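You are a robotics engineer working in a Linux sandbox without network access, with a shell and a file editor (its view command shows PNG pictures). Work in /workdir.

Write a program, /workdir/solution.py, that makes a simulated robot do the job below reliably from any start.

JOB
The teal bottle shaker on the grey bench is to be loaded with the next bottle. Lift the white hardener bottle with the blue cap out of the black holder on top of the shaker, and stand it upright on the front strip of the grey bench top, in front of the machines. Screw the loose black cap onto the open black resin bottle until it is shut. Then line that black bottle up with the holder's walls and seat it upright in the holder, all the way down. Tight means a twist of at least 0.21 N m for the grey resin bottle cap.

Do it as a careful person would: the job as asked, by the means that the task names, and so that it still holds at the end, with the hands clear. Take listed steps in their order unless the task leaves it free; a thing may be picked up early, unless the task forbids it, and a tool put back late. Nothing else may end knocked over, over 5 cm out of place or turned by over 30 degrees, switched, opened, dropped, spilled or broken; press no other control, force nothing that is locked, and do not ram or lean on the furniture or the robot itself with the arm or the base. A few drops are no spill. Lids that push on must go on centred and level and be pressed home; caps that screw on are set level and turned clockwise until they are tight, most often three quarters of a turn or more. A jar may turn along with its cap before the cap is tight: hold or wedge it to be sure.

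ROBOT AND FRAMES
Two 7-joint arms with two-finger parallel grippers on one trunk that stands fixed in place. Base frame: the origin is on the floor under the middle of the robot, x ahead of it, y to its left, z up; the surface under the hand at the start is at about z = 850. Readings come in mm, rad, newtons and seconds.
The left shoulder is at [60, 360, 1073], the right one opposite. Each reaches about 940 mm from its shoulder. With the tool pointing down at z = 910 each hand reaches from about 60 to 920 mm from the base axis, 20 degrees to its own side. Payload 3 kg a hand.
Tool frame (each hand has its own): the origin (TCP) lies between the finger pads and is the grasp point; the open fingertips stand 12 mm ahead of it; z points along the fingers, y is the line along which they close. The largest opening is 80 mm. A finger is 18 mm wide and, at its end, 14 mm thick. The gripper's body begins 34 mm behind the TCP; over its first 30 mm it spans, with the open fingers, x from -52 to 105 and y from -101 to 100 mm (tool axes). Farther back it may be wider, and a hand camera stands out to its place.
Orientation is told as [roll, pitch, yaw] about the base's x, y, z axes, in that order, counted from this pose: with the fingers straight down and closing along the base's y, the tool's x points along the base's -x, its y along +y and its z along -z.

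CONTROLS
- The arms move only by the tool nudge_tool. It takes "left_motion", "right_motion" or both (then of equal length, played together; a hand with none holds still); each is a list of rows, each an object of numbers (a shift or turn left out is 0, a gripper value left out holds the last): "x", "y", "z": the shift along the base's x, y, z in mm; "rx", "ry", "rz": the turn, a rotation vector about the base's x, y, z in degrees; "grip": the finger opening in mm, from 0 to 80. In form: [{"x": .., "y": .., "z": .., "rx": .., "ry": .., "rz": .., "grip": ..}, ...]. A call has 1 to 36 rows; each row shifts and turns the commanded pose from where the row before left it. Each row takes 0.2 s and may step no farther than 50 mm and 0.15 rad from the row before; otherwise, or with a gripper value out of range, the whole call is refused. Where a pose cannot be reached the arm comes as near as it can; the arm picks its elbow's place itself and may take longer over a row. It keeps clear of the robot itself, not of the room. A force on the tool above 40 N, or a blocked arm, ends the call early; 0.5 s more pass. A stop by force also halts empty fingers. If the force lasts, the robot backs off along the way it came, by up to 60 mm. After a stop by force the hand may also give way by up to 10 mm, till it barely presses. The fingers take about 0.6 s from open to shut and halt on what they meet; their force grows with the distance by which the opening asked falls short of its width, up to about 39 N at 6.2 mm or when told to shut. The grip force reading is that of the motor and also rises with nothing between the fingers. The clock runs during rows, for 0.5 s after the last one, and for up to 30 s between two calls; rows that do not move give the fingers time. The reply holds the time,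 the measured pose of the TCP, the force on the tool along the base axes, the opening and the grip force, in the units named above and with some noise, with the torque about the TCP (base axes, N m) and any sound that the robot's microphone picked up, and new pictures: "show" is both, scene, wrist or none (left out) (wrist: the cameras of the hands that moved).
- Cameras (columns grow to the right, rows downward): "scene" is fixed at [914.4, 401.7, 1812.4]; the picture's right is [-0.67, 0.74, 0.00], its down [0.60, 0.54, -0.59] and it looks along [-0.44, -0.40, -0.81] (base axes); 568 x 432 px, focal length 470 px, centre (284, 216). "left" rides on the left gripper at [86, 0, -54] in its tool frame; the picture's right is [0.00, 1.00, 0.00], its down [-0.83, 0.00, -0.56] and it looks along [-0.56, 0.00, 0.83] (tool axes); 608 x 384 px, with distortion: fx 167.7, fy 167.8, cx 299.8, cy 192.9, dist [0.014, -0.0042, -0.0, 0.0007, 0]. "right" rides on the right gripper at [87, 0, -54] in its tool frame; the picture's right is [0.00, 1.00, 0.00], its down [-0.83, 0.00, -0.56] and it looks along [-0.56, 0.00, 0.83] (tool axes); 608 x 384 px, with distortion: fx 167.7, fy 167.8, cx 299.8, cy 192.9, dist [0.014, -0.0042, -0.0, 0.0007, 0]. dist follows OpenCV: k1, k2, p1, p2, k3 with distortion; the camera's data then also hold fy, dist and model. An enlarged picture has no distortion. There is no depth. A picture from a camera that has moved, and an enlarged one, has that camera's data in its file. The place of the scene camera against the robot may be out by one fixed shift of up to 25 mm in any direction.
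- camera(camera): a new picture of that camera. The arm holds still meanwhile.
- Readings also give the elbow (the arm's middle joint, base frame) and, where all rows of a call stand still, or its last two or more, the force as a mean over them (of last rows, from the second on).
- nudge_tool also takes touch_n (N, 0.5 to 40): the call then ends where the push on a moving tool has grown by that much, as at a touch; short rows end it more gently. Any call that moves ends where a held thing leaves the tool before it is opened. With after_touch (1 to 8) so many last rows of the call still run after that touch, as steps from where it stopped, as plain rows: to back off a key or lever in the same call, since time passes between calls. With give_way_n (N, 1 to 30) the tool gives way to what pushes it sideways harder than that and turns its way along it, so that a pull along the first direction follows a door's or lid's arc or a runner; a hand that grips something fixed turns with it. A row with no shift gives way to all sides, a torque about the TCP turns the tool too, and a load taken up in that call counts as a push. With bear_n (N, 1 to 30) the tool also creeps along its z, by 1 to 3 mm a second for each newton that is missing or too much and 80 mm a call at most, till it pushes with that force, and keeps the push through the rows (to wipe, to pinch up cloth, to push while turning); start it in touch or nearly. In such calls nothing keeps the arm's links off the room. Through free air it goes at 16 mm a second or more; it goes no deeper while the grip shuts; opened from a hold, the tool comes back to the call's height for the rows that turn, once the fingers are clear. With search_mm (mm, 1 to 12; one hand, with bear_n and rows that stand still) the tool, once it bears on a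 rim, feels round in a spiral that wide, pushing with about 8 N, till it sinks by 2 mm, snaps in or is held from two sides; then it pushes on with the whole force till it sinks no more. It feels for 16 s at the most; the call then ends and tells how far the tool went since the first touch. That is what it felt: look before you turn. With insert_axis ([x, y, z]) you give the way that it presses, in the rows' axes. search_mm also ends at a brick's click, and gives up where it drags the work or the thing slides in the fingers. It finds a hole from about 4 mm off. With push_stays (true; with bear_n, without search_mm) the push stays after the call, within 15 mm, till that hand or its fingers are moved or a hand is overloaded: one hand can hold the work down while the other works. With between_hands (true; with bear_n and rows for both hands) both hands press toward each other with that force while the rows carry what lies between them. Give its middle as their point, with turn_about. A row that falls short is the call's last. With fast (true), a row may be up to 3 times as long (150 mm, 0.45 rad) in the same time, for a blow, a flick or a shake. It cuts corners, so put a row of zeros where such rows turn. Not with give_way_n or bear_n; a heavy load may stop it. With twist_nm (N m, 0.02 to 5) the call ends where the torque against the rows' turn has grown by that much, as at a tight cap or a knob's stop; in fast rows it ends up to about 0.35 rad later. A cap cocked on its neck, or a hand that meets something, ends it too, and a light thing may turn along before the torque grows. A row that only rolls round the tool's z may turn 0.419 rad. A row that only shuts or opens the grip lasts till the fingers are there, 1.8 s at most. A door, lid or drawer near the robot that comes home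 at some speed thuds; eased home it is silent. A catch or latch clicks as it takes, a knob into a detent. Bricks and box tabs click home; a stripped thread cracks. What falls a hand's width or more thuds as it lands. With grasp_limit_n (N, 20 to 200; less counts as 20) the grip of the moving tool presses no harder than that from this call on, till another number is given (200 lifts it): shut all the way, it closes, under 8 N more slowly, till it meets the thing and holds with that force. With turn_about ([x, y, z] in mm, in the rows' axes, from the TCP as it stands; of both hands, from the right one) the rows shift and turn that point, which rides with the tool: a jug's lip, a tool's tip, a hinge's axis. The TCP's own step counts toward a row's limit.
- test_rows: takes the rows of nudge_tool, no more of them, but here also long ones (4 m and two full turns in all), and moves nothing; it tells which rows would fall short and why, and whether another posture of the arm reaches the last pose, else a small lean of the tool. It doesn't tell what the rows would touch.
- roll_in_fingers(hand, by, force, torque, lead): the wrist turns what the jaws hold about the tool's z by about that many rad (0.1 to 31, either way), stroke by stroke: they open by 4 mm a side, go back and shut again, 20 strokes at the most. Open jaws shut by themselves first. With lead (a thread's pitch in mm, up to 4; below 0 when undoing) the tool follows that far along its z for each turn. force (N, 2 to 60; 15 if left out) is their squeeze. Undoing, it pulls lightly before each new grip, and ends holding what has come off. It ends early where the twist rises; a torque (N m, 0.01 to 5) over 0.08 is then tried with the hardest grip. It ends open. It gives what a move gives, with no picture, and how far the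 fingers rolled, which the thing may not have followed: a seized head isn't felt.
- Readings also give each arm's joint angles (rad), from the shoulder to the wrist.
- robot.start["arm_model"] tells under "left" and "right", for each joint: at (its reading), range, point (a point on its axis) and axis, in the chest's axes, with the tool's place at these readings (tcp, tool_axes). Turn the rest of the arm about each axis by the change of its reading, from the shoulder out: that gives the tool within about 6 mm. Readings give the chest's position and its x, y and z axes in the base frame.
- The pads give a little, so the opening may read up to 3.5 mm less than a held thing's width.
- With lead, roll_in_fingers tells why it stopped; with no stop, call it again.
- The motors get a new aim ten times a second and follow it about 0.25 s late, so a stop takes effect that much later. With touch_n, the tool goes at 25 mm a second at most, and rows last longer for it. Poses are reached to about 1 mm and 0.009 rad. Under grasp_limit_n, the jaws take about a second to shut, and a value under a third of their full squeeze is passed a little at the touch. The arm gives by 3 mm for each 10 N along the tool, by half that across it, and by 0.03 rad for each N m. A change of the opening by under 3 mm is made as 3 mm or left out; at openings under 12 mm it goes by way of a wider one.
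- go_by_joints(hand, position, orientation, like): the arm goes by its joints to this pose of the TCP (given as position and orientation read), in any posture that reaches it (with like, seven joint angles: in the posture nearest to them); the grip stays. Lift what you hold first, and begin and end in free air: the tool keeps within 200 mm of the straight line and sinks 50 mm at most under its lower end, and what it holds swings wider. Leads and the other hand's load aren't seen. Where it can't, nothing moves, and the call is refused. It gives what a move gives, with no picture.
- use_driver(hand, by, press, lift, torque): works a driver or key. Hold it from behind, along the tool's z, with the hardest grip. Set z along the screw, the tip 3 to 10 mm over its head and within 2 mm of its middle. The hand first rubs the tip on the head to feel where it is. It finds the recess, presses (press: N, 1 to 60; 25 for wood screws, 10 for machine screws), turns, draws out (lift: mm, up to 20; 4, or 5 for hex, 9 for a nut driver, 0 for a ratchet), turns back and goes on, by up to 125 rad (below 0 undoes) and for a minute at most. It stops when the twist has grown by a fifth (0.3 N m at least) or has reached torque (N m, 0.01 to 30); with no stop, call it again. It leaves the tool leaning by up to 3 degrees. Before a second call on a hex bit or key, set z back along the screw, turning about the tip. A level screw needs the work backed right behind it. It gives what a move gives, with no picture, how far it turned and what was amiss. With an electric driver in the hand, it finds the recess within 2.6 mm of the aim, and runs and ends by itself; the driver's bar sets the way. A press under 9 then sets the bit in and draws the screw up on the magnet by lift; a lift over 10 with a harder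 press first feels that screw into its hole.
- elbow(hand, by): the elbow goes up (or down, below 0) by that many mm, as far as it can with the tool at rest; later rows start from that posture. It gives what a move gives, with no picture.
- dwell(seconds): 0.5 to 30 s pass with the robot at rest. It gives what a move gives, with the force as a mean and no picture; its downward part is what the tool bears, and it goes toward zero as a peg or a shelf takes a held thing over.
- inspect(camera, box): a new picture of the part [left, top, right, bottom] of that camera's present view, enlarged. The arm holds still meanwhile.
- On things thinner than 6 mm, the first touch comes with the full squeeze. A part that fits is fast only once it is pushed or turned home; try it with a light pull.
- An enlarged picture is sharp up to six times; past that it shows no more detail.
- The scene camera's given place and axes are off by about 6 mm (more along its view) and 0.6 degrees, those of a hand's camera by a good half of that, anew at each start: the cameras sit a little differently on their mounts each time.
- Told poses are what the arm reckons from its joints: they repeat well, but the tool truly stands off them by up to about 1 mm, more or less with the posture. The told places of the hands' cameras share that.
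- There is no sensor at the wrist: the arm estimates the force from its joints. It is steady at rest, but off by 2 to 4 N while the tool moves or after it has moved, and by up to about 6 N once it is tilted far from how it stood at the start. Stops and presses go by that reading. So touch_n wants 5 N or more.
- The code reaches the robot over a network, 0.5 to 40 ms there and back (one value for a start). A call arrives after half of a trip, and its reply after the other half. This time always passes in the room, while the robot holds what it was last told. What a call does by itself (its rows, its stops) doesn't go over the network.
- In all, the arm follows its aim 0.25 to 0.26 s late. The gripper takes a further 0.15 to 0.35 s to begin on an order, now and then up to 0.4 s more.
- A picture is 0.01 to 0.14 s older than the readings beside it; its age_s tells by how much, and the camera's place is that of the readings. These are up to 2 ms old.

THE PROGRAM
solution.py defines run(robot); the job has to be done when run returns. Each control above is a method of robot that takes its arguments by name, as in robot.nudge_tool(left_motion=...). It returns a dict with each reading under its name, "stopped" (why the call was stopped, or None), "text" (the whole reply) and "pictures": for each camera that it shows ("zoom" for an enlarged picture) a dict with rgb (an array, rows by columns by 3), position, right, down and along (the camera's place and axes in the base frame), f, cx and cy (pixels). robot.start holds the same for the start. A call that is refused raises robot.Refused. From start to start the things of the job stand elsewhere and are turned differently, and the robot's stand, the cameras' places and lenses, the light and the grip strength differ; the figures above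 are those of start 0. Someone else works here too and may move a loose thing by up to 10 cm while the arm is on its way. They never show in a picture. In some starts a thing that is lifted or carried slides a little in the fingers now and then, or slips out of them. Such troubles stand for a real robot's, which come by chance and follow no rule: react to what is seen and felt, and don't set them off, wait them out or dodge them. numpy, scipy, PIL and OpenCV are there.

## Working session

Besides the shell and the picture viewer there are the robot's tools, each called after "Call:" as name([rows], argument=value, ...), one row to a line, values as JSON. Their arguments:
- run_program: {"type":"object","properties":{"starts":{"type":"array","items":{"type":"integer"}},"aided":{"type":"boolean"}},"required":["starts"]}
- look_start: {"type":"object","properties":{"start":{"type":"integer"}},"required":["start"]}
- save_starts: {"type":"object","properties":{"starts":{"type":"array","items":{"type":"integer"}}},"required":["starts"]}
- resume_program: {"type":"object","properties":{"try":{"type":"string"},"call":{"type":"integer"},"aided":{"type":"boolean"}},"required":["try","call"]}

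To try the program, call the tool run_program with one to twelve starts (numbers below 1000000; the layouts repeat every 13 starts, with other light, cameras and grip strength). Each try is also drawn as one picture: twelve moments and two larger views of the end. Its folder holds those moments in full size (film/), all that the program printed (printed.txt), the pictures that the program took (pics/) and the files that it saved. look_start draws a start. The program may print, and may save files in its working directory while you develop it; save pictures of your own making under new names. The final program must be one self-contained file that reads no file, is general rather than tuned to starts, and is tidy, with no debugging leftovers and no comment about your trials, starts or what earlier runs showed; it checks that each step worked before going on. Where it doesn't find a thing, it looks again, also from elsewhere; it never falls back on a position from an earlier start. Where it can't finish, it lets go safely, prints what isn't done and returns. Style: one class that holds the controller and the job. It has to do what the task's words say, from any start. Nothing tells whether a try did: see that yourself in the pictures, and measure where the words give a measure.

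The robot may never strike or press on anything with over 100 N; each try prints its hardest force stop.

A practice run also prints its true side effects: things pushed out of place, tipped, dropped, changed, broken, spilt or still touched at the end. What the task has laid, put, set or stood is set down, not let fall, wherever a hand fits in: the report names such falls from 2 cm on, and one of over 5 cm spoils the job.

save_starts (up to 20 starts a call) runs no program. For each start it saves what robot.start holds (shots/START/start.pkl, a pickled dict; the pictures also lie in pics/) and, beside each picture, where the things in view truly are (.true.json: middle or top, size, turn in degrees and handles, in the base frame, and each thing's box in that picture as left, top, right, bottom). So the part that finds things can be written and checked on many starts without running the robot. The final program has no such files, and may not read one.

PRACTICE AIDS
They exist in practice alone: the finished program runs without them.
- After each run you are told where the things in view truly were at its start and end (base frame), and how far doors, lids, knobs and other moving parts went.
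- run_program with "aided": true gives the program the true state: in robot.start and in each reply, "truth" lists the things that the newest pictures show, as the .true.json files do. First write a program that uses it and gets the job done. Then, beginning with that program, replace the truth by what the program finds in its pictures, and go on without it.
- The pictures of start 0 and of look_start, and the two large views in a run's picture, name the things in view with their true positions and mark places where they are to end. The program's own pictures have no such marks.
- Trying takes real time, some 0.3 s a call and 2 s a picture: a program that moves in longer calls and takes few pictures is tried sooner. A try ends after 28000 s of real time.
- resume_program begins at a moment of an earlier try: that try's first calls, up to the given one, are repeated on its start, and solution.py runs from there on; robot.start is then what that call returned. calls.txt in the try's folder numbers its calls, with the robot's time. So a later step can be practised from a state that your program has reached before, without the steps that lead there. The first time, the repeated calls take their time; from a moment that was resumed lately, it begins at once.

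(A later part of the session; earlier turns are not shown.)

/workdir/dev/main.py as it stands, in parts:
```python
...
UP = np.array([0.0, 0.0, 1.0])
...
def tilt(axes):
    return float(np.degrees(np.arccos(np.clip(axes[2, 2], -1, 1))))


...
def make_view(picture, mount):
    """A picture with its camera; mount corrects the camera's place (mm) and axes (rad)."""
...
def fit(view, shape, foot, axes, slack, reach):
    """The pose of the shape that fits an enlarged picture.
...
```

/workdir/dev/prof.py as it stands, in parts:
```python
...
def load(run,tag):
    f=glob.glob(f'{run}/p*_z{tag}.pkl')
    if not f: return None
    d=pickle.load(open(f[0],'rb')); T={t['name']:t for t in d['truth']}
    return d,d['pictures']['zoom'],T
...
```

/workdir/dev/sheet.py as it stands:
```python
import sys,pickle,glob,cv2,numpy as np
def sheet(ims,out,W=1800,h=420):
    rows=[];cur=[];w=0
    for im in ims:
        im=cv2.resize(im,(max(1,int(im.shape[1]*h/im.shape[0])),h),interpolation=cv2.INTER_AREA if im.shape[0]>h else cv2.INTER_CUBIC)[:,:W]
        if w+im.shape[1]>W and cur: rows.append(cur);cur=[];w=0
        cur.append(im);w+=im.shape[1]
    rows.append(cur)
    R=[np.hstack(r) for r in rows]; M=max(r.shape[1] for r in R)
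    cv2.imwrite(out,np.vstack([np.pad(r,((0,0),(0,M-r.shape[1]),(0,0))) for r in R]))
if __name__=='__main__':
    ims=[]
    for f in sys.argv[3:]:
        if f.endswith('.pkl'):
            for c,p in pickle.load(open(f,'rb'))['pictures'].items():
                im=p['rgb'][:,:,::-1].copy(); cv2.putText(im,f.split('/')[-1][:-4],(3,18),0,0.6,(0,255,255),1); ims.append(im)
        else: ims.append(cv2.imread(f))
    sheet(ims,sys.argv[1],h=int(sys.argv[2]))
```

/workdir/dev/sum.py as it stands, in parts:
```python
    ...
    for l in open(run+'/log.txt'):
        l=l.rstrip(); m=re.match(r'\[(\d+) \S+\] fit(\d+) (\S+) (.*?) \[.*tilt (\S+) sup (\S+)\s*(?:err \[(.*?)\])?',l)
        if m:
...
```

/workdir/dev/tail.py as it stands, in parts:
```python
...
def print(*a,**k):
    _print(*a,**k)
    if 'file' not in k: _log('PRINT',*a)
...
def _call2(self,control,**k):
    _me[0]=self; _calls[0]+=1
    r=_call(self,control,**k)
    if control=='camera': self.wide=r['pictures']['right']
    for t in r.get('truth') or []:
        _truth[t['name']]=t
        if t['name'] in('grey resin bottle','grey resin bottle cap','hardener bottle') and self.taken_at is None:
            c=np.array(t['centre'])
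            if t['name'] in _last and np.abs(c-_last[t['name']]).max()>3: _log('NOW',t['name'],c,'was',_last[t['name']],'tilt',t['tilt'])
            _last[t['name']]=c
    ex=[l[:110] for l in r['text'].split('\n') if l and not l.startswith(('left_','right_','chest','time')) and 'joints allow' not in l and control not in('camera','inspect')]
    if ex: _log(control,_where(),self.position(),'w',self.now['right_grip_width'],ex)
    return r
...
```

```bash
cd /workdir; python dev/sum.py 014
```

```text
== 014_start110
  survey:b.93 c1 c1 b.81 c1 b.94 c1 b.82 c1 b.92 {worst 0.22 [4, 4]} unload_ha:h1 {spot [611.6 240.3 850. ] [610.0, 360.0, 850.0]} unload_ha:h1 pick:h.97 <990.2> unload_ha:h.96 shut_bott:c1 cap_grip:b.90 pick:c1 hold_bott:b.86 b.85 set_cap_o:b.78 in_hand:c.85 c.73 <1019.2> <rolled: 4.363 tight> <twist row 7> seat_bott:h.93 b.95 lined_up_:b.96 {label None -29.0} lined_up_:b.73 {label -29.96 -29.0} pick:b.71 in_hand:b.76 b.75 <1107.7> 
  [148 219s] NOW grey resin bottle cap [ 840. -191. 1107.] was [ 640.  -97. 1012.] tilt 0
  seat_bott:b.97 
  [152 222s] PRINT The shaker is loaded.
 
== 014_start200
  survey:b.93(#1 e8) c1 c.99 b.68 c1 b.94 c1 b.93 c1 b.92 {worst 0.28 [4, 4]} unload_ha:h1 {spot [562.1 186.7 850. ] [560.0, 310.0, 850.0]} unload_ha:h1 pick:h.95 <991.7> unload_ha:h.98 shut_bott:c1 cap_grip:b.87 pick:c1 hold_bott:b.83 b.86 set_cap_o:b.81 in_hand:c.83 c.75 <1020.1> <rolled: 4.643 tight> <twist row 3> seat_bott:h.97 b.93 lined_up_:b.91 {label -287.6 74.0} pick:b.77 in_hand:b.71 b.58 <1108.7> seat_bott:b.96 
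  [148 214s] PRINT The shaker is loaded.
 
== 014_start201
  survey:b.84(#1 e8) c1 c1 b.81 c1 b.94 c1 b.82 c1 b.94 {worst 0.21 [4, 4]} unload_ha:h1 {spot [612.5 238.9 850. ] [610.0, 360.0, 850.0]} unload_ha:h1 pick:h.96 <991.1> unload_ha:h.98 shut_bott:c1 cap_grip:b.86 pick:c1 hold_bott:b.85 b.87 set_cap_o:b.77 in_hand:c.83 c.73 <1032.6> 
  [100 133s] nudge_tool shut_bottle>set_cap_on_neck [ 635.6  -99.  1020.1] w 38.4 ['the right tool went since the first touch: [-4.9, -0.4, 0.5]']
  <rolled: 4.363 tight> <twist row 3> seat_bott:h.98 b.96 lined_up_:b.96 {label None -26.0} lined_up_:b.71 {label -27.41 -26.0} pick:b.76 in_hand:b.53 b.50 <1108.1> seat_bott:b.96 
  [154 239s] PRINT The shaker is loaded.
 
== 014_start202
  survey:b.89 c1 c1 b.83 c1 b.92 c1 b.86 c1 b.83 {worst 0.37 [4, 4]} unload_ha:h1 {spot [497.9 232.1 850. ] [510.0, 360.0, 850.0]} unload_ha:h1 pick:h.96 <991.2> unload_ha:h.98 shut_bott:c1 cap_grip:b.76 pick:c.99 hold_bott:b.81 b.83 set_cap_o:b.82 in_hand:c.78(#21 t1.6) c.71 <1019.6> <rolled: 4.643 tight> <twist row 3> 
  [109 157s] NOW grey resin bottle [ 534. -103.  934.] was [ 532. -107.  934.] tilt 0
  seat_bott:h.87 b.94 lined_up_:b.93 {label -217.7 -219.0} pick:b.50 in_hand:b.67 b.61 <1108.9> seat_bott:b.96 
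  [147 208s] PRINT The shaker is loaded.
 
== 014_start203
  
  [1 4s] nudge_tool survey [ 575.4 -386.  1194.4] w 79.9 ['head pan, tilt: [-0.079, 0.768]']
  
  [2 5s] nudge_tool survey>release>grip [ 575.5 -386.4 1194.4] w 79.9 ['head pan, tilt: [-0.079, 0.768]']
  survey:b.73 c.97 
  [7 11s] nudge_tool survey>travel [ 514.1 -170.6 1185.2] w 79.9 ['head pan, tilt: [-0.079, 0.768]']
  
  [8 12s] nudge_tool survey>travel [ 514.4 -170.5 1130.2] w 79.9 ['head pan, tilt: [-0.079, 0.768]']
  survey:c1 b.86 
  [13 14s] nudge_tool survey>travel>rise [ 513.8 -170.4 1185.9] w 79.9 ['head pan, tilt: [-0.079, 0.768]']
  
  [14 17s] nudge_tool survey>travel [ 514.4 -170.2 1183.9] w 79.9 ['head pan, tilt: [-0.079, 0.768]']
  
  [15 18s] nudge_tool survey>travel [ 514.3 -170.1 1130.5] w 79.9 ['head pan, tilt: [-0.079, 0.768]']
  survey:c1 b.95 
  [20 20s] nudge_tool survey>travel>rise [ 514.1 -170.2 1184.5] w 79.9 ['head pan, tilt: [-0.079, 0.768]']
  
  [21 22s] nudge_tool survey>travel [ 513.9 -170.3 1185. ] w 79.9 ['head pan, tilt: [-0.079, 0.768]']
  
  [22 24s] nudge_tool survey>travel [ 514.1 -169.3 1129.7] w 79.9 ['head pan, tilt: [-0.079, 0.768]']
  survey:c1 b.88 
  [27 25s] nudge_tool survey>travel>rise [ 514.4 -169.8 1185.2] w 79.9 ['head pan, tilt: [-0.079, 0.768]']
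  
  [28 27s] nudge_tool survey>travel [ 465.  -179.5 1185.1] w 79.9 ['head pan, tilt: [-0.079, 0.768]']
  
  [29 28s] nudge_tool survey>travel [ 464.6 -178.7 1129.7] w 79.9 ['head pan, tilt: [-0.079, 0.768]']
  survey:c1 b.89 {worst 0.26 [4, 4]} 
  [34 30s] nudge_tool unload_hardener>look_from>travel>rise [ 465.  -179.1 1184.4] w 79.9 ['head pan, tilt: [-0.079, 0.768]']
  
  [35 32s] nudge_tool unload_hardener>look_from>travel [ 574.7 -113.4 1229.6] w 79.9 ['head pan, tilt: [-0.079, 0.768]']
  
  [36 33s] nudge_tool unload_hardener>look_from>travel [ 574.7 -113.5 1230.8] w 79.9 ['head pan, tilt: [-0.079, 0.768]']
  unload_ha:h1 
  [39 36s] nudge_tool unload_hardener>choose_spot>look_from>travel [ 468.9  144.3 1229.3] w 79.9 ['head pan, tilt: [-0.079, 0.768]']
  
  [40 37s] nudge_tool unload_hardener>choose_spot>look_from>travel [ 470.2  143.7 1230.6] w 79.9 ['head pan, tilt: [-0.079, 0.768]']
  {spot [510.2 236.4 850. ] [510.0, 360.0, 850.0]} 
  [42 40s] nudge_tool unload_hardener>look_from>travel [ 683.7 -204.6 1230.2] w 79.9 ['head pan, tilt: [-0.079, 0.768]']
  
  [43 41s] nudge_tool unload_hardener>look_from>travel [ 682.2 -204.8 1230.2] w 79.9 ['head pan, tilt: [-0.079, 0.768]']
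  unload_ha:h1 
  [46 43s] nudge_tool unload_hardener>pick>travel [ 712.5 -196.7 1185. ] w 79.9 ['head pan, tilt: [-0.079, 0.768]']
  
  [47 44s] nudge_tool unload_hardener>pick>travel [ 712.3 -196.4 1121.3] w 79.9 ['head pan, tilt: [-0.079, 0.768]']
  pick:h.97 
  [50 47s] nudge_tool unload_hardener>pick [ 740.1 -190.5 1086.7] w 79.9 ['head pan, tilt: [-0.079, 0.768]']
  
  [51 49s] nudge_tool unload_hardener>pick>grip [ 740.  -190.5 1086.7] w 39.1 ['head pan, tilt: [-0.079, 0.768]']
  
  [52 50s] nudge_tool unload_hardener>pick [ 739.4 -190.8 1107. ] w 39.1 ['head pan, tilt: [-0.079, 0.768]']
  
  [53 52s] nudge_tool unload_hardener>pick>rise [ 739.9 -190.4 1185.1] w 39.1 ['head pan, tilt: [-0.079, 0.768]']
  
  [54 56s] nudge_tool unload_hardener>put_down>travel [ 510.2  235.9 1184.7] w 39.1 ['head pan, tilt: [-0.079, 0.768]']
  
  [55 57s] nudge_tool unload_hardener>put_down>travel [ 510.7  235.7 1185.1] w 39.1 ['head pan, tilt: [-0.079, 0.768]']
  
  [56 59s] nudge_tool unload_hardener>put_down [ 510.2  237.5 1066.4] w 39.1 ['head pan, tilt: [-0.079, 0.768]']
  <990.9> 
  [58 67s] nudge_tool unload_hardener>put_down>release>grip [510.1 237.3 990.9] w 79.6 ['head pan, tilt: [-0.079, 0.768]']
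  
  [59 69s] nudge_tool unload_hardener>put_down [ 492.  214. 1025.] w 79.6 ['head pan, tilt: [-0.079, 0.768]']
  unload_ha:h.98 
  [62 71s] nudge_tool shut_bottle>look_from>travel>rise [ 491.9  213.6 1185.5] w 79.6 ['head pan, tilt: [-0.079, 0.768]']
  
  [63 75s] nudge_tool shut_bottle>look_from>travel [ 468.8 -301.3 1230.6] w 79.6 ['head pan, tilt: [-0.079, 0.768]']
  
  [64 76s] nudge_tool shut_bottle>look_from>travel [ 469.1 -299.9 1229.6] w 79.6 ['head pan, tilt: [-0.079, 0.768]']
  shut_bott:c1 
  [67 78s] nudge_tool shut_bottle>pick>cap_grip>travel [ 498.9 -249.2 1185.4] w 79.6 ['head pan, tilt: [-0.079, 0.768]']
  
  [68 80s] nudge_tool shut_bottle>pick>cap_grip>travel [ 499.6 -250.2 1129.4] w 79.6 ['head pan, tilt: [-0.079, 0.768]']
  cap_grip:b.72 
  [71 82s] nudge_tool shut_bottle>pick>travel [ 499.9 -249.6  909.9] w 79.6 ['head pan, tilt: [-0.079, 0.768]']
  pick:c1 
  [74 85s] nudge_tool shut_bottle>pick [ 500.  -250.1  865.6] w 79.6 ['head pan, tilt: [-0.079, 0.768]']
  
  [75 87s] nudge_tool shut_bottle>pick>grip [ 500.  -250.1  865.6] w 38.4 ['head pan, tilt: [-0.079, 0.768]']
  
  [76 88s] nudge_tool shut_bottle>pick [ 499.5 -250.1  885.5] w 38.4 ['head pan, tilt: [-0.079, 0.768]']
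  
  [77 92s] nudge_tool shut_bottle>pick>rise [ 499.3 -249.1 1185.7] w 38.4 ['head pan, tilt: [-0.079, 0.768]']
  
  [78 93s] nudge_tool shut_bottle>hold_bottle>stand_by>travel [ 532.5 -213.2 1185. ] w 38.4 ['head pan, tilt: [-0.079, 0.768]']
  
  [79 94s] nudge_tool shut_bottle>hold_bottle>stand_by>travel [ 531.3 -212.4 1185. ] w 38.4 ['head pan, tilt: [-0.079, 0.768]']
  hold_bott:b.89 
  [82 98s] go_by_joints shut_bottle>hold_bottle>swing_left [ 531.3 -212.4 1184.9] w 38.4 ['head pan, tilt: [-0.079, 0.768]']
  
  [83 99s] nudge_tool shut_bottle>hold_bottle [ 531.3 -212.4 1184.9] w 38.4 ['head pan, tilt: [-0.079, 0.768]']
  
  [84 101s] nudge_tool shut_bottle>hold_bottle [ 531.4 -212.5 1184.9] w 38.4 ['head pan, tilt: [-0.079, 0.768]']
  
  [85 102s] nudge_tool shut_bottle>hold_bottle>stand_by>travel [ 532.7 -212.8 1184.9] w 38.4 ['head pan, tilt: [-0.079, 0.768]']
  hold_bott:b.88 
  [88 103s] nudge_tool shut_bottle>hold_bottle [ 532.6 -212.8 1185. ] w 38.4 ['head pan, tilt: [-0.079, 0.768]']
  
  [89 106s] nudge_tool shut_bottle>hold_bottle [ 532.7 -212.8 1185. ] w 38.4 ['head pan, tilt: [-0.079, 0.768]']
  
  [90 107s] nudge_tool shut_bottle>hold_bottle>grip [ 532.7 -212.8 1185. ] w 38.4 ['head pan, tilt: [-0.079, 0.768]']
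  
  [91 109s] nudge_tool shut_bottle>set_cap_on_neck>travel [ 531.9  -92.4 1184.9] w 38.4 ['head pan, tilt: [-0.079, 0.768]']
  
  [92 111s] nudge_tool shut_bottle>set_cap_on_neck>travel [ 531.4  -92.9 1084.5] w 38.4 ['head pan, tilt: [-0.079, 0.768]']
  set_cap_o:b.78 in_hand:c.83 c.80 
  [97 112s] nudge_tool shut_bottle>set_cap_on_neck [ 532.4  -91.9 1053.5] w 38.4 ['head pan, tilt: [-0.079, 0.768]']
  
  [98 114s] nudge_tool shut_bottle>set_cap_on_neck [ 532.4  -91.4 1040.6] w 38.4 ['head pan, tilt: [-0.079, 0.768]']
  <1033.5> 
  [100 120s] nudge_tool shut_bottle>set_cap_on_neck [ 532.2  -92.6 1019.9] w 38.4 ['the right tool went since the first touch: [-0.3, -1.4, -13.5]', 'head pan, tilt: [-0.079, 0.768]', 'stopped in row 2 (right hand): it sank and bear
  
  [101 121s] nudge_tool shut_bottle>set_cap_on_neck>release>grip [ 532.2  -92.6 1019.9] w 79.6 ['head pan, tilt: [-0.079, 0.768]']
  
  [102 122s] nudge_tool shut_bottle>screw_cap>travel [ 533.2  -92.7 1018.9] w 79.6 ['head pan, tilt: [-0.079, 0.768]']
  <rolled: 4.643 tight> 
  [104 154s] nudge_tool shut_bottle>screw_cap>grip [ 532.6  -93.  1016.2] w 39.4 ['head pan, tilt: [-0.079, 0.768]']
  <twist row 5> 
  [106 158s] nudge_tool shut_bottle>screw_cap>release>grip [ 532.3  -93.  1016.2] w 79.6 ['head pan, tilt: [-0.079, 0.768]']
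  
  [107 160s] nudge_tool shut_bottle>stand_by>travel>rise [ 532.   -93.  1184.4] w 79.6 ['head pan, tilt: [-0.079, 0.768]']
  
  [108 162s] nudge_tool shut_bottle>stand_by>travel [ 533.3 -213.  1185.2] w 79.6 ['head pan, tilt: [-0.079, 0.768]']
  
  [109 163s] nudge_tool shut_bottle>stand_by>travel [ 532.3 -212.8 1185.3] w 79.6 ['head pan, tilt: [-0.079, 0.768]']
  
  [110 164s] nudge_tool shut_bottle>withdraw_left>grip [ 532.3 -212.8 1185.2] w 79.6 ['head pan, tilt: [-0.079, 0.768]']
  
  [111 166s] nudge_tool shut_bottle>withdraw_left [ 532.4 -212.8 1185.2] w 79.6 ['head pan, tilt: [-0.079, 0.768]']
  
  [112 168s] nudge_tool shut_bottle>withdraw_left [ 532.4 -212.8 1185.2] w 79.6 ['head pan, tilt: [-0.079, 0.768]']
  
  [113 169s] nudge_tool shut_bottle>withdraw_left [ 532.2 -212.6 1185.3] w 79.6 ['head pan, tilt: [-0.079, 0.768]']
  
  [114 173s] go_by_joints shut_bottle>withdraw_left>swing_left [ 532.2 -212.6 1185.2] w 79.6 ['head pan, tilt: [-0.079, 0.768]']
  
  [115 176s] nudge_tool seat_bottle>travel [ 691.3 -201.8 1185.1] w 79.6 ['head pan, tilt: [-0.079, 0.768]']
  
  [116 177s] nudge_tool seat_bottle>travel [ 693.  -202.6 1156.1] w 79.6 ['head pan, tilt: [-0.079, 0.768]']
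  seat_bott:h.98 
  [119 178s] nudge_tool seat_bottle>look_from>travel>rise [ 692.4 -202.6 1185.4] w 79.6 ['head pan, tilt: [-0.079, 0.768]']
  
  [120 181s] nudge_tool seat_bottle>look_from>travel [ 476.4 -112.6 1230.3] w 79.6 ['head pan, tilt: [-0.079, 0.768]']
  
  [121 182s] nudge_tool seat_bottle>look_from>travel [ 476.3 -113.4 1230.3] w 79.6 ['head pan, tilt: [-0.079, 0.768]']
  seat_bott:b1 
  [124 184s] nudge_tool seat_bottle>pick>lined_up_grip>travel [ 464.9 -116.  1073.9] w 79.6 ['head pan, tilt: [-0.079, 0.768]']
  lined_up_:b.98 {label None 5.0} 
  [127 186s] nudge_tool seat_bottle>pick>lined_up_grip>travel>rise [ 465.2 -115.5 1185.9] w 79.6 ['head pan, tilt: [-0.079, 0.768]']
  
  [128 189s] nudge_tool seat_bottle>pick>lined_up_grip>travel [ 555.6 -157.1 1183.9] w 79.6 ['head pan, tilt: [-0.079, 0.768]']
  
  [129 191s] nudge_tool seat_bottle>pick>lined_up_grip>travel [ 554.9 -158.3 1075.3] w 79.6 ['head pan, tilt: [-0.079, 0.768]']
  lined_up_:b.66 {label 5.1881 5.0} 
  [132 193s] nudge_tool seat_bottle>pick>travel>rise [ 554.4 -158.4 1184.9] w 79.6 ['head pan, tilt: [-0.079, 0.768]']
  
  [133 196s] nudge_tool seat_bottle>pick>travel [ 507.1  -99.3 1184.7] w 79.6 ['head pan, tilt: [-0.079, 0.768]']
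  
  [134 198s] nudge_tool seat_bottle>pick>travel [ 506.4 -100.  1048.7] w 79.6 ['head pan, tilt: [-0.079, 0.768]']
  pick:b.90 
  [137 201s] nudge_tool seat_bottle>pick [ 531.3  -91.8 1013.2] w 79.6 ['head pan, tilt: [-0.079, 0.768]']
  
  [138 203s] nudge_tool seat_bottle>pick>grip [ 531.4  -91.5 1012.7] w 39.4 ['head pan, tilt: [-0.079, 0.768]']
  
  [139 204s] nudge_tool seat_bottle>pick [ 531.6  -90.8 1032.8] w 39.4 ['head pan, tilt: [-0.079, 0.768]']
  
  [140 206s] nudge_tool seat_bottle>pick>rise [ 531.7  -91.7 1184.1] w 39.4 ['head pan, tilt: [-0.079, 0.768]']
  
  [141 208s] nudge_tool seat_bottle>travel [ 590.4 -190.7 1184.8] w 39.4 ['head pan, tilt: [-0.079, 0.768]']
  
  [142 209s] nudge_tool seat_bottle>travel [ 590.2 -190.3 1184.9] w 39.4 ['head pan, tilt: [-0.079, 0.768]']
  in_hand:b.65 b.33 
  [145 211s] nudge_tool seat_bottle>put_down>travel [ 741.5 -189.4 1185.1] w 39.4 ['head pan, tilt: [-0.079, 0.768]']
  
  [146 212s] nudge_tool seat_bottle>put_down>travel [ 740.5 -189.3 1184.9] w 39.4 ['head pan, tilt: [-0.079, 0.768]']
  
  [147 213s] nudge_tool seat_bottle>put_down [ 741.6 -190.7 1183.6] w 39.4 ['head pan, tilt: [-0.079, 0.768]']
  <1109.1> 
  [149 221s] nudge_tool seat_bottle>put_down>release>grip [ 741.9 -189.7 1109.1] w 79.6 ['head pan, tilt: [-0.079, 0.768]']
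  
  [150 223s] nudge_tool seat_bottle>put_down [ 716.8 -196.5 1146.2] w 79.6 ['head pan, tilt: [-0.079, 0.768]']
  seat_bott:b.98 
  [153 224s] nudge_tool seat_bottle>rise [ 717.1 -196.2 1184.8] w 79.6 ['head pan, tilt: [-0.079, 0.768]']
  
  [153 224s] PRINT The shaker is loaded.
 
== 014_start204
  survey:b.71 c.95 c.99 b.71 c1 b.94 c1 b.81 c1 b.93 {worst 0.20 [4, 4]} unload_ha:h1 {spot [509.3 235.6 850. ] [510.0, 360.0, 850.0]} unload_ha:h1 pick:h.96 <991.> unload_ha:h.96 shut_bott:c1 cap_grip:b.91 pick:c1 hold_bott:b.81 b.86 set_cap_o:b.79 in_hand:c.75 c.85 <1033.8> 
  [100 119s] nudge_tool shut_bottle>set_cap_on_neck [ 513.6 -117.9 1020.2] w 38.3 ['the right tool went since the first touch: [-1.4, -1.3, -13.3]', 'stopped in row 2 (right hand): it sank and bears again, or is held from two sides;
  <rolled: 4.643 tight> <twist row 3> seat_bott:h.91 b.94 lined_up_:b.91 {label -55.82 -56.0} pick:b.83 in_hand:b.77 b.54 <1108.6> seat_bott:b.96 
  [148 211s] PRINT The shaker is loaded.
 
== 014_start205
  survey:b.96 c1 c1 b.80 c1 b.94 c1 b.90 c1 b.88 {worst 0.23 [4, 4]} unload_ha:h1 {spot [611.2 237.8 850. ] [610.0, 360.0, 850.0]} unload_ha:h1 pick:h.96 <991.2> unload_ha:h.98 shut_bott:c1 cap_grip:b.84 pick:c1 hold_bott:b.81 b.83 set_cap_o:b.78 in_hand:c.77 c.75 <1019.7> <rolled: 4.363 tight> <twist row 6> seat_bott:h.98 b.93 lined_up_:b.94 {label -281.4 80.0} pick:b.86 in_hand:b.71 b.39 <1106.4> 
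  [143 210s] NOW grey resin bottle cap [ 840. -190. 1107.] was [ 616.  -85. 1012.] tilt 0
  seat_bott:b.96 
  [147 213s] PRINT The shaker is loaded.
 
== 014_start206
  survey:b.86 c1 c.99 b.65 c1 b.92 c1 b.89 c1 b.94 {worst 0.26 [4, 4]} unload_ha:h1 {spot [610.3 187.5 850. ] [610.0, 310.0, 850.0]} unload_ha:h1 pick:h.96 
  [53 51s] nudge_tool unload_hardener>pick>rise [ 834.3 -235.2 1183. ] w 0.0 ['stopped in row 4 (right hand): the held thing left the tool; the commanded pose is now the measured one']
  
  [53 51s] PRINT Could not stand the hardener on the front strip: the load slipped out of the fingers
  {spot [608.3 187.5 850. ] [610.0, 310.0, 850.0]} unload_ha:h1 pick:h.95 <991.3> unload_ha:h.97 shut_bott:c1 cap_grip:b.84 pick:c1 hold_bott:b.86 b.87 set_cap_o:b.80 in_hand:c.75 c.61 <1019.7> <rolled: 4.381 tight> <twist row 3> seat_bott:h.98 b.87 lined_up_:b.87 {label None -178.0} lined_up_:b.68 {label -179.2 -178.0} pick:b.82 in_hand:b.68 b.71 <1108.6> 
  [165 237s] NOW grey resin bottle cap [ 839. -239. 1107.] was [ 608. -157. 1012.] tilt 0
  seat_bott:b.97 
  [169 240s] PRINT The shaker is loaded.
 
```

```bash
cd /workdir; sed -i "s/l.startswith(('left_','right_','chest','time'))/l.startswith(('left_','right_','chest','time','head pan'))/" dev/tail.py; sed -i "s/^        l=l.rstrip(); m=/        if l.rstrip().endswith(\"]']\") and \"['head pan\" in l: continue\n        l=l.rstrip(); m=/" dev/sum.py; grep -h "set_cap_on_neck" runs/014*/log.txt | grep -E "fit|lower_to" | sed -E 's/shut_bottle>set_cap_on_neck//; s/\[.the force.*//; s/\[.stopped.*//' | cut -c1-150; python - <<'E'
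import pickle,glob
d=pickle.load(open('/workdir/runs/014_start204/f021.pkl','rb')); print(d['where'],d['truth'])
E
```

```text
[94 110s] fit20  resin bottle [640.3 -96.7 850. ] d0 [-0.1  1.   0. ] tilt 0.2 sup 0.78 err [0.3 0.3 0. ] ttilt 0
[96 110s] fit21 >in_hand black cap [ 641.1  -99.7 1070.5] d0 [ 0.2 -1.   1.1] tilt 0.9 sup 0.85 err [ 0.1 -0.7  0.5] ttilt 0
[96 110s] fit22 >in_hand black cap [ 641.2  -98.2 1069.4] d0 [0.3 0.5 0. ] tilt 0.0 sup 0.73 err [ 0.2  0.8 -0.6] ttilt 0
[99 116s] nudge_tool >lower_to_touch [ 639.8  -96.8 1019.2] w 38.5 
[95 114s] fit20  resin bottle [ 555.2 -167.5  850. ] d0 [0.6 0.8 0. ] tilt 0.3 sup 0.81 err [1.2 0.5 0. ] ttilt 0
[97 114s] fit21 >in_hand black cap [ 555.7 -170.7 1071. ] d0 [ 0.6 -2.1  1.4] tilt 1.5 sup 0.83 err [ 0.7 -1.7  2. ] ttilt 0
[97 114s] fit22 >in_hand black cap [ 555.7 -168.6 1069.6] d0 [ 0.6 -0.   0. ] tilt 0.0 sup 0.75 err [0.7 0.4 0.6] ttilt 0
[100 119s] nudge_tool >lower_to_touch [ 554.4 -166.7 1020.1] w 38.2 
[94 111s] fit20  resin bottle [641.1 -98.1 850. ] d0 [ 0.1 -0.1  0. ] tilt 0.1 sup 0.77 err [ 1.1 -0.1  0. ] ttilt 0
[96 111s] fit21 >in_hand black cap [ 641.8  -99.  1071.3] d0 [ 0.6 -1.3  1.3] tilt 1.4 sup 0.83 err [ 0.8 -1.   1.3] ttilt 0
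[96 111s] fit22 >in_hand black cap [ 641.5  -96.9 1070. ] d0 [0.3 0.8 0. ] tilt 0.0 sup 0.73 err [0.5 1.1 0. ] ttilt 0
[99 115s] nudge_tool >lower_to_touch [ 640.8  -98.6 1032.6] w 38.4 
[94 109s] fit20  resin bottle [ 531.7 -107.4  850. ] d0 [-0.4 -1.   0. ] tilt 0.4 sup 0.82 err [-1.3 -0.4  0. ] ttilt 0
[96 109s] fit21 >in_hand black cap [ 532.1 -106.2 1071.1] d0 [-0.3  0.4  0.6] tilt 1.6 sup 0.78 err [-0.9  0.8  1.1] ttilt 0
[96 109s] fit22 >in_hand black cap [ 532.1 -105.2 1070.5] d0 [-0.3  1.4  0. ] tilt 0.0 sup 0.71 err [-0.9  1.8  0.5] ttilt 0
[99 115s] nudge_tool >lower_to_touch [ 532.2 -107.3 1019.6] w 38.5 
[94 111s] fit20  resin bottle [532.4 -91.8 850. ] d0 [0.3 0.8 0. ] tilt 0.0 sup 0.78 err [0.4 0.2 0. ] ttilt 0
[96 111s] fit21 >in_hand black cap [ 531.8  -93.9 1069.9] d0 [ 0.4 -1.   0.4] tilt 1.2 sup 0.83 err [-0.2 -0.9  0.9] ttilt 0
[96 111s] fit22 >in_hand black cap [ 531.8  -93.2 1069.5] d0 [ 0.4 -0.3  0. ] tilt 0.0 sup 0.80 err [-0.2 -0.2  0.5] ttilt 0
[99 115s] nudge_tool >lower_to_touch [ 532.6  -91.2 1033.5] w 38.4 ['head pan, tilt: [-0.079, 0.768]', 'stopped in row 6 (right hand): the force on th
[94 109s] fit20  resin bottle [ 514.3 -118.   850. ] d0 [-0.1  1.1  0. ] tilt 0.2 sup 0.79 err [0.3 0.  0. ] ttilt 0
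[96 109s] fit21 >in_hand black cap [ 514.4 -120.2 1069.8] d0 [ 0.  -0.4 -0.3] tilt 1.5 sup 0.75 err [-0.6 -0.2  0.8] ttilt 0
[96 109s] fit22 >in_hand black cap [ 514.4 -120.1 1070.1] d0 [ 0.  -0.3  0. ] tilt 0.0 sup 0.85 err [-0.6 -0.1  1.1] ttilt 0
[99 114s] nudge_tool >lower_to_touch [ 514.7 -117.  1033.8] w 38.3 
[94 110s] fit20  resin bottle [615.7 -83.6 850. ] d0 [-0.2  0.4  0. ] tilt 0.1 sup 0.78 err [-0.3  0.4  0. ] ttilt 0
[96 110s] fit21 >in_hand black cap [ 616.3  -84.2 1070.8] d0 [-0.5  0.2  0.4] tilt 1.1 sup 0.77 err [-0.7 -0.2  0.8] ttilt 0
[96 110s] fit22 >in_hand black cap [ 616.3  -83.6 1070.4] d0 [-0.5  0.8  0. ] tilt 0.0 sup 0.75 err [-0.7  0.4  0.4] ttilt 0
[99 116s] nudge_tool >lower_to_touch [ 615.9  -83.9 1019.7] w 38.4 
[111 130s] fit22  resin bottle [ 607.4 -156.1  850. ] d0 [-0.3 -1.   0. ] tilt 0.3 sup 0.80 err [-0.6 -0.1  0. ] ttilt 0
[113 130s] fit23 >in_hand black cap [ 608.  -156.  1071.9] d0 [ 0.2 -0.8  1.6] tilt 1.5 sup 0.75 err [ 0.  -1.   1.9] ttilt 0
[113 130s] fit24 >in_hand black cap [ 608.1 -153.8 1070.3] d0 [0.3 1.4 0. ] tilt 0.0 sup 0.61 err [0.1 1.2 0.3] ttilt 0
[116 136s] nudge_tool >lower_to_touch [ 607.4 -156.9 1019.7] w 38.2 
shut_bottle>set_cap_on_neck>in_hand {'name': 'grey resin bottle cap', 'centre': [515.0, -120.0, 1079.0], 'size': [40.0, 40.0, 20.0], 'yaw': 90.0, 'tilt': 0, 'foot_top_z': [1069.0, 1089.0]}
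```

```bash
cd /workdir
cat > dev/t7.py <<'E'
import sys,glob,pickle,numpy as np,time
sys.path.insert(0,'/workdir/dev')
from main import *
from multiprocessing import Pool
def load(f):
    d=pickle.load(open(f,'rb')); return d
fs=[f for f in sorted(glob.glob('/workdir/runs/014*/f*.pkl'))]
ds=[(f,d) for f in fs for d in [load(f)] if d['where'].endswith('in_hand') and d['slack'][2]>0]
def job(a):
    f,d,reach,slack,seed=a; rng=np.random.default_rng(seed)
    sh=SimpleNamespace(**d['shape']); view=make_view(d['pic'],d['mount'])
    dx,dz,t=rng.uniform(-6,6),rng.uniform(0,10),rng.uniform(-10,10)
    ax=d['axes0']@Rotation.from_euler('y',t,degrees=True).as_matrix()
    piv=d['foot0']+UP*sh.hold
    foot=piv+d['axes0']@np.array([dx,0,dz])-ax@(UP*sh.hold)
    t0=time.time(); r=fit(view,sh,foot,ax,slack,reach)
    return sh.name,np.linalg.norm(r.foot-d['foot']),r.support,time.time()-t0,dx,dz,t
if __name__=='__main__':
  with Pool(4) as p:
    for reach,slack in ((6,(4,.3,2,0,.03,0)),(14,(5,.3,5,0,.08,0)),(24,(5,.3,5,0,.08,0))):
        res=p.map(job,[(f,d,reach,slack,i*100+k) for i,(f,d) in enumerate(ds) for k in range(8)])
        for n in ('the black cap','the resin bottle'):
            r=np.array([x[1:] for x in res if x[0]==n]); ok=r[:,0]<2
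            print(reach,n,'ok',ok.sum(),len(r),'sup ok',np.round(np.percentile(r[ok,1],[0,50]),2) if ok.any() else None,'sup bad',np.round(np.sort(r[~ok,1])[-4:],2),'err',np.round(np.sort(r[~ok,0])[-4:],1),'t %.2f'%r[:,2].mean())
E
nproc; OMP_NUM_THREADS=1 python dev/t7.py; python dev/fv.py 014_start201:21 $(cd runs; grep -l . 014_start201/log.txt >/dev/null; grep "seat_bottle>in_hand" 014_start201/log.txt | head -1 | sed -E 's/.*fit([0-9]+).*/014_start201:\1/') 014_start201:14
```

```text
2
6 the black cap ok 25 64 sup ok [0.57 0.81] sup bad [0.88 0.89 0.9  0.91] err [6.5 7.1 7.5 7.7] t 0.18
6 the resin bottle ok 8 64 sup ok [0.35 0.69] sup bad [0.5  0.51 0.6  0.65] err [26.3 26.6 27.6 33.1] t 0.25
14 the black cap ok 57 64 sup ok [0.76 0.83] sup bad [0.83 0.83 0.83 0.89] err [2.3 2.8 3.2 6.2] t 0.16
14 the resin bottle ok 14 64 sup ok [0.48 0.69] sup bad [0.5  0.54 0.57 0.58] err [24.6 25.  28.9 32.6] t 0.30
24 the black cap ok 56 64 sup ok [0.76 0.83] sup bad [0.57 0.81 0.82 0.84] err [2.6 3.3 3.5 6. ] t 0.19
24 the resin bottle ok 18 64 sup ok [0.39 0.68] sup bad [0.35 0.37 0.43 0.44] err [23.6 27.3 30.  34.1] t 0.32
014_start201:21 shut_bottle>set_cap_on_neck>in_hand foot [ 641.76  -99.05 1071.31] top [ 641.76  -98.56 1091.31] tcp [ 641.2  -97.7 1085. ] sup 0.83 [641.0, -98.0, 1080.0]
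014_start201:28 seat_bottle>in_hand foot [ 691.19 -191.57 1022.77] top [ 689.96 -191.85 1194.76] tcp [ 691.  -190.7 1185. ] sup 0.53 [690.0, -192.0, 1107.0]
014_start201:14 unload_hardener>find>locate foot [611.1  238.48 981.68] top [ 611.15  238.4  1001.88] tcp [ 593.3  217.7 1025.5] sup 0.98 [611.0, 240.0, 991.0]
```

View /workdir/v/a.png

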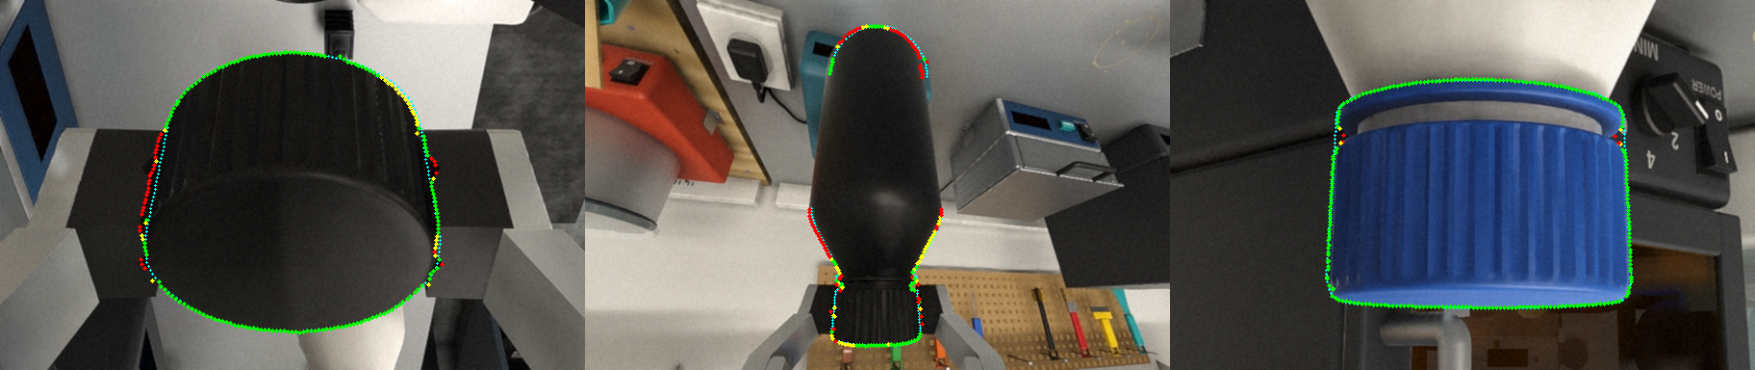

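```bash
cd /workdir; cat > dev/t8.py <<'E'
import sys,glob,pickle,numpy as np,time
sys.path.insert(0,'/workdir/dev')
from main import *
from multiprocessing import Pool
fs=[f for f in sorted(glob.glob('/workdir/runs/014*/f*.pkl'))]
ds=[(f,d) for f in fs for d in [pickle.load(open(f,'rb'))] if d['where'].endswith('in_hand') and d['slack'][2]>0]
def job(a):
    f,d,reach,slack,seed=a; rng=np.random.default_rng(seed)
    sh=SimpleNamespace(**d['shape']); view=make_view(d['pic'],d['mount'])
    dx,dz,t=(rng.uniform(-5,5),rng.uniform(0,10),rng.uniform(-12,12)) if seed%100 else (0,0,0)
    piv=d['foot0']+UP*sh.hold+d['axes0']@np.array([dx,0,dz]); rs=[]
    t0=time.time()
    for sw in (0,-5,5,-10,10,-15,15):
        ax=d['axes0']@Rotation.from_euler('y',t+sw,degrees=True).as_matrix()
        rs.append(fit(view,sh,piv-ax@(UP*sh.hold),ax,slack,reach))
    r=max(rs,key=lambda r:r.support)
    return sh.name,np.linalg.norm(r.foot-d['foot0']),r.support,time.time()-t0,tilt(r.axes),seed%100
if __name__=='__main__':
  with Pool(2) as p:
    for reach,slack in ((12,(5,.5,5,0.01,.05,0)),):
        res=p.map(job,[(f,d,reach,slack,i*100+k) for i,(f,d) in enumerate(ds) for k in range(5)])
        for n in ('the black cap','the resin bottle'):
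            r=np.array([x[1:] for x in res if x[0]==n])
            print(n,'err',np.round(r[:,0],1).tolist(),'\nsup',np.round(r[:,1],2).tolist(),'\ntilt',np.round(r[:,3],1).tolist(),'t %.2f'%r[:,2].mean())
E
OMP_NUM_THREADS=1 python dev/t8.py
```

```text
the black cap err [2.4, 2.9, 3.0, 3.0, 2.5, 2.2, 2.5, 1.9, 2.2, 2.3, 4.2, 2.0, 3.2, 3.2, 3.3, 1.1, 2.8, 2.8, 2.7, 1.2, 3.6, 2.4, 2.4, 2.1, 4.0, 2.1, 2.6, 2.5, 1.1, 1.8, 2.3, 2.3, 2.7, 2.8, 2.9, 3.3, 4.2, 3.8, 5.0, 4.0] 
sup [0.93, 0.93, 0.93, 0.93, 0.94, 0.85, 0.85, 0.85, 0.85, 0.85, 0.89, 0.85, 0.86, 0.86, 0.87, 0.88, 0.9, 0.89, 0.9, 0.85, 0.87, 0.87, 0.87, 0.87, 0.87, 0.83, 0.82, 0.82, 0.83, 0.83, 0.84, 0.84, 0.83, 0.82, 0.83, 0.82, 0.84, 0.81, 0.82, 0.85] 
tilt [2.0, 2.5, 2.7, 2.6, 2.2, 1.2, 1.5, 0.8, 1.2, 1.2, 4.0, 1.5, 2.9, 2.9, 3.1, 2.6, 4.5, 4.5, 4.3, 2.6, 4.3, 2.8, 2.8, 2.4, 4.8, 3.4, 4.0, 3.8, 2.4, 3.0, 3.2, 3.2, 3.5, 3.6, 3.8, 3.3, 4.2, 3.7, 4.9, 3.9] t 0.61
the resin bottle err [1.1, 1.2, 1.0, 1.4, 51.3, 0.8, 0.8, 63.2, 0.9, 48.6, 3.4, 46.5, 3.4, 3.4, 3.3, 1.4, 10.8, 1.3, 7.7, 9.3, 2.3, 10.3, 8.6, 7.7, 5.6, 1.0, 1.0, 1.0, 7.8, 1.1, 1.2, 6.9, 1.2, 1.2, 10.5, 0.4, 42.4, 0.2, 7.6, 0.2] 
sup [0.78, 0.82, 0.78, 0.78, 0.48, 0.71, 0.76, 0.43, 0.69, 0.44, 0.75, 0.36, 0.76, 0.74, 0.72, 0.74, 0.24, 0.71, 0.28, 0.29, 0.76, 0.24, 0.3, 0.3, 0.34, 0.77, 0.77, 0.77, 0.3, 0.73, 0.7, 0.27, 0.71, 0.7, 0.25, 0.73, 0.49, 0.71, 0.51, 0.69] 
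tilt [0.6, 0.4, 0.7, 0.4, 20.6, 0.6, 0.6, 23.2, 0.7, 18.7, 1.5, 17.3, 1.1, 1.2, 1.0, 0.4, 1.3, 0.3, 0.7, 0.5, 0.8, 0.7, 0.8, 1.2, 1.5, 0.3, 0.3, 0.3, 0.2, 0.6, 0.4, 0.5, 0.7, 0.4, 0.8, 0.8, 17.7, 0.2, 0.8, 0.2] t 0.99
```

```bash
cd /workdir; cat > dev/t8.py <<'E'
import sys,glob,pickle,numpy as np,time,itertools
sys.path.insert(0,'/workdir/dev')
from main import *
from multiprocessing import Pool
fs=[f for f in sorted(glob.glob('/workdir/runs/014*/f*.pkl'))]
ds=[(f,d) for f in fs for d in [pickle.load(open(f,'rb'))] if d['where'].endswith('in_hand') and d['slack'][2]>0]
def job(a):
    f,d,reach,slack,seed=a; rng=np.random.default_rng(seed)
    sh=SimpleNamespace(**d['shape']); view=make_view(d['pic'],d['mount'])
    dx,dz,t=(rng.uniform(-5,5),rng.uniform(0,10),rng.uniform(-12,12)) if seed%100 else (0,0,0)
    piv=d['foot0']+UP*sh.hold+d['axes0']@np.array([dx,0,dz]); rs=[]
    t0=time.time()
    for sw,sl in itertools.product((0,-6,6,-12,12),(0,7)):
        ax=d['axes0']@Rotation.from_euler('y',t+sw,degrees=True).as_matrix()
        r=fit(view,sh,piv-ax@(UP*(sh.hold+sl)),ax,slack,reach)
        if r.support>0.6: break
    else: return sh.name,-1,0,time.time()-t0,0,seed%100
    return sh.name,np.linalg.norm(r.foot-d['foot0']),r.support,time.time()-t0,tilt(r.axes),seed%100
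if __name__=='__main__':
  with Pool(2) as p:
    for reach,slack in ((14,(5,.3,4,0,.06,0)),):
        res=p.map(job,[(f,d,reach,slack,i*100+k) for i,(f,d) in enumerate(ds) for k in range(5)])
        for n in ('the black cap','the resin bottle'):
            r=np.array([x[1:] for x in res if x[0]==n])
            print(n,'err',np.round(r[:,0],1).tolist(),'\nsup',np.round(r[:,1],2).tolist(),'\ntilt',np.round(r[:,3],1).tolist(),'t %.2f'%r[:,2].mean())
E
OMP_NUM_THREADS=1 python dev/t8.py; grep -n "roll_in" -A1 runs/014_start200/calls.txt | cut -c1-300; grep -h "roll_in_fingers" runs/014_start200/log.txt; grep -n "rolled" dev/e*.py | head
```

```text
the black cap err [1.9, 1.3, 2.8, 2.7, 3.0, 2.9, 2.9, 3.4, 2.2, 3.2, 2.3, 1.7, 2.2, 2.3, 2.2, 0.8, 1.0, 2.6, 0.8, 0.8, 1.5, 1.2, 0.8, 1.4, 3.0, 0.8, 0.4, 2.5, 1.6, 0.4, 0.7, 0.6, 0.7, 0.9, 1.3, 2.4, 1.8, 3.8, 1.8, 1.7] 
sup [0.88, 0.84, 0.91, 0.9, 0.93, 0.83, 0.82, 0.8, 0.82, 0.81, 0.83, 0.84, 0.84, 0.84, 0.84, 0.82, 0.83, 0.89, 0.79, 0.79, 0.85, 0.83, 0.83, 0.84, 0.85, 0.84, 0.72, 0.83, 0.85, 0.72, 0.77, 0.76, 0.77, 0.77, 0.79, 0.79, 0.75, 0.82, 0.75, 0.75] 
tilt [1.4, 0.6, 2.4, 2.4, 2.7, 1.9, 1.9, 2.5, 1.1, 2.3, 1.8, 1.0, 1.6, 1.7, 1.6, 2.0, 2.4, 4.2, 1.6, 1.6, 1.7, 1.2, 0.7, 1.5, 3.5, 2.1, 1.2, 3.8, 2.8, 1.3, 1.3, 0.9, 0.6, 1.7, 2.3, 2.3, 1.5, 3.7, 1.6, 1.4] t 0.09
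the resin bottle err [0.7, 1.0, 0.7, 1.0, 0.6, 0.9, 0.7, 0.8, 0.7, 0.8, -1.0, -1.0, -1.0, -1.0, -1.0, 0.8, 0.7, 0.8, 0.7, 0.8, 1.8, 1.7, 1.6, 1.7, 1.6, 1.0, 1.6, 1.0, 1.0, 1.0, 0.7, 0.7, 0.8, 0.7, 0.8, 0.2, 0.4, 0.1, 0.3, 0.1] 
sup [0.77, 0.73, 0.78, 0.77, 0.79, 0.71, 0.7, 0.73, 0.72, 0.73, 0.0, 0.0, 0.0, 0.0, 0.0, 0.7, 0.68, 0.68, 0.69, 0.69, 0.64, 0.65, 0.66, 0.68, 0.67, 0.77, 0.61, 0.77, 0.75, 0.77, 0.73, 0.72, 0.7, 0.72, 0.74, 0.72, 0.69, 0.7, 0.72, 0.69] 
tilt [0.5, 0.0, 0.5, 0.1, 0.7, 0.8, 0.5, 0.7, 0.4, 0.6, 0.0, 0.0, 0.0, 0.0, 0.0, 0.5, 0.1, 0.5, 0.0, 0.6, 0.7, 0.7, 0.3, 0.3, 0.0, 0.1, 3.0, 0.2, 0.4, 0.3, 0.5, 0.7, 0.0, 0.4, 0.3, 0.4, 0.8, 0.0, 0.5, 0.2] t 0.59
103:103 151.5 s roll_in_fingers
104-104 153.5 s nudge_tool
[103 152s] roll_in_fingers shut_bottle>screw_cap [ 554.6 -167.7 1016.7] w 60.5 ['fingers rolled: 4.643', 'strokes: 4', 'stopped: the twist at the wrist rose to the torque asked for']
dev/e9.py:8:    r=d.take(robot.roll_in_fingers(hand='right',by=9,force=20,torque=0.35,lead=3)); print(extra(r)); d.log('right','rolled')
```

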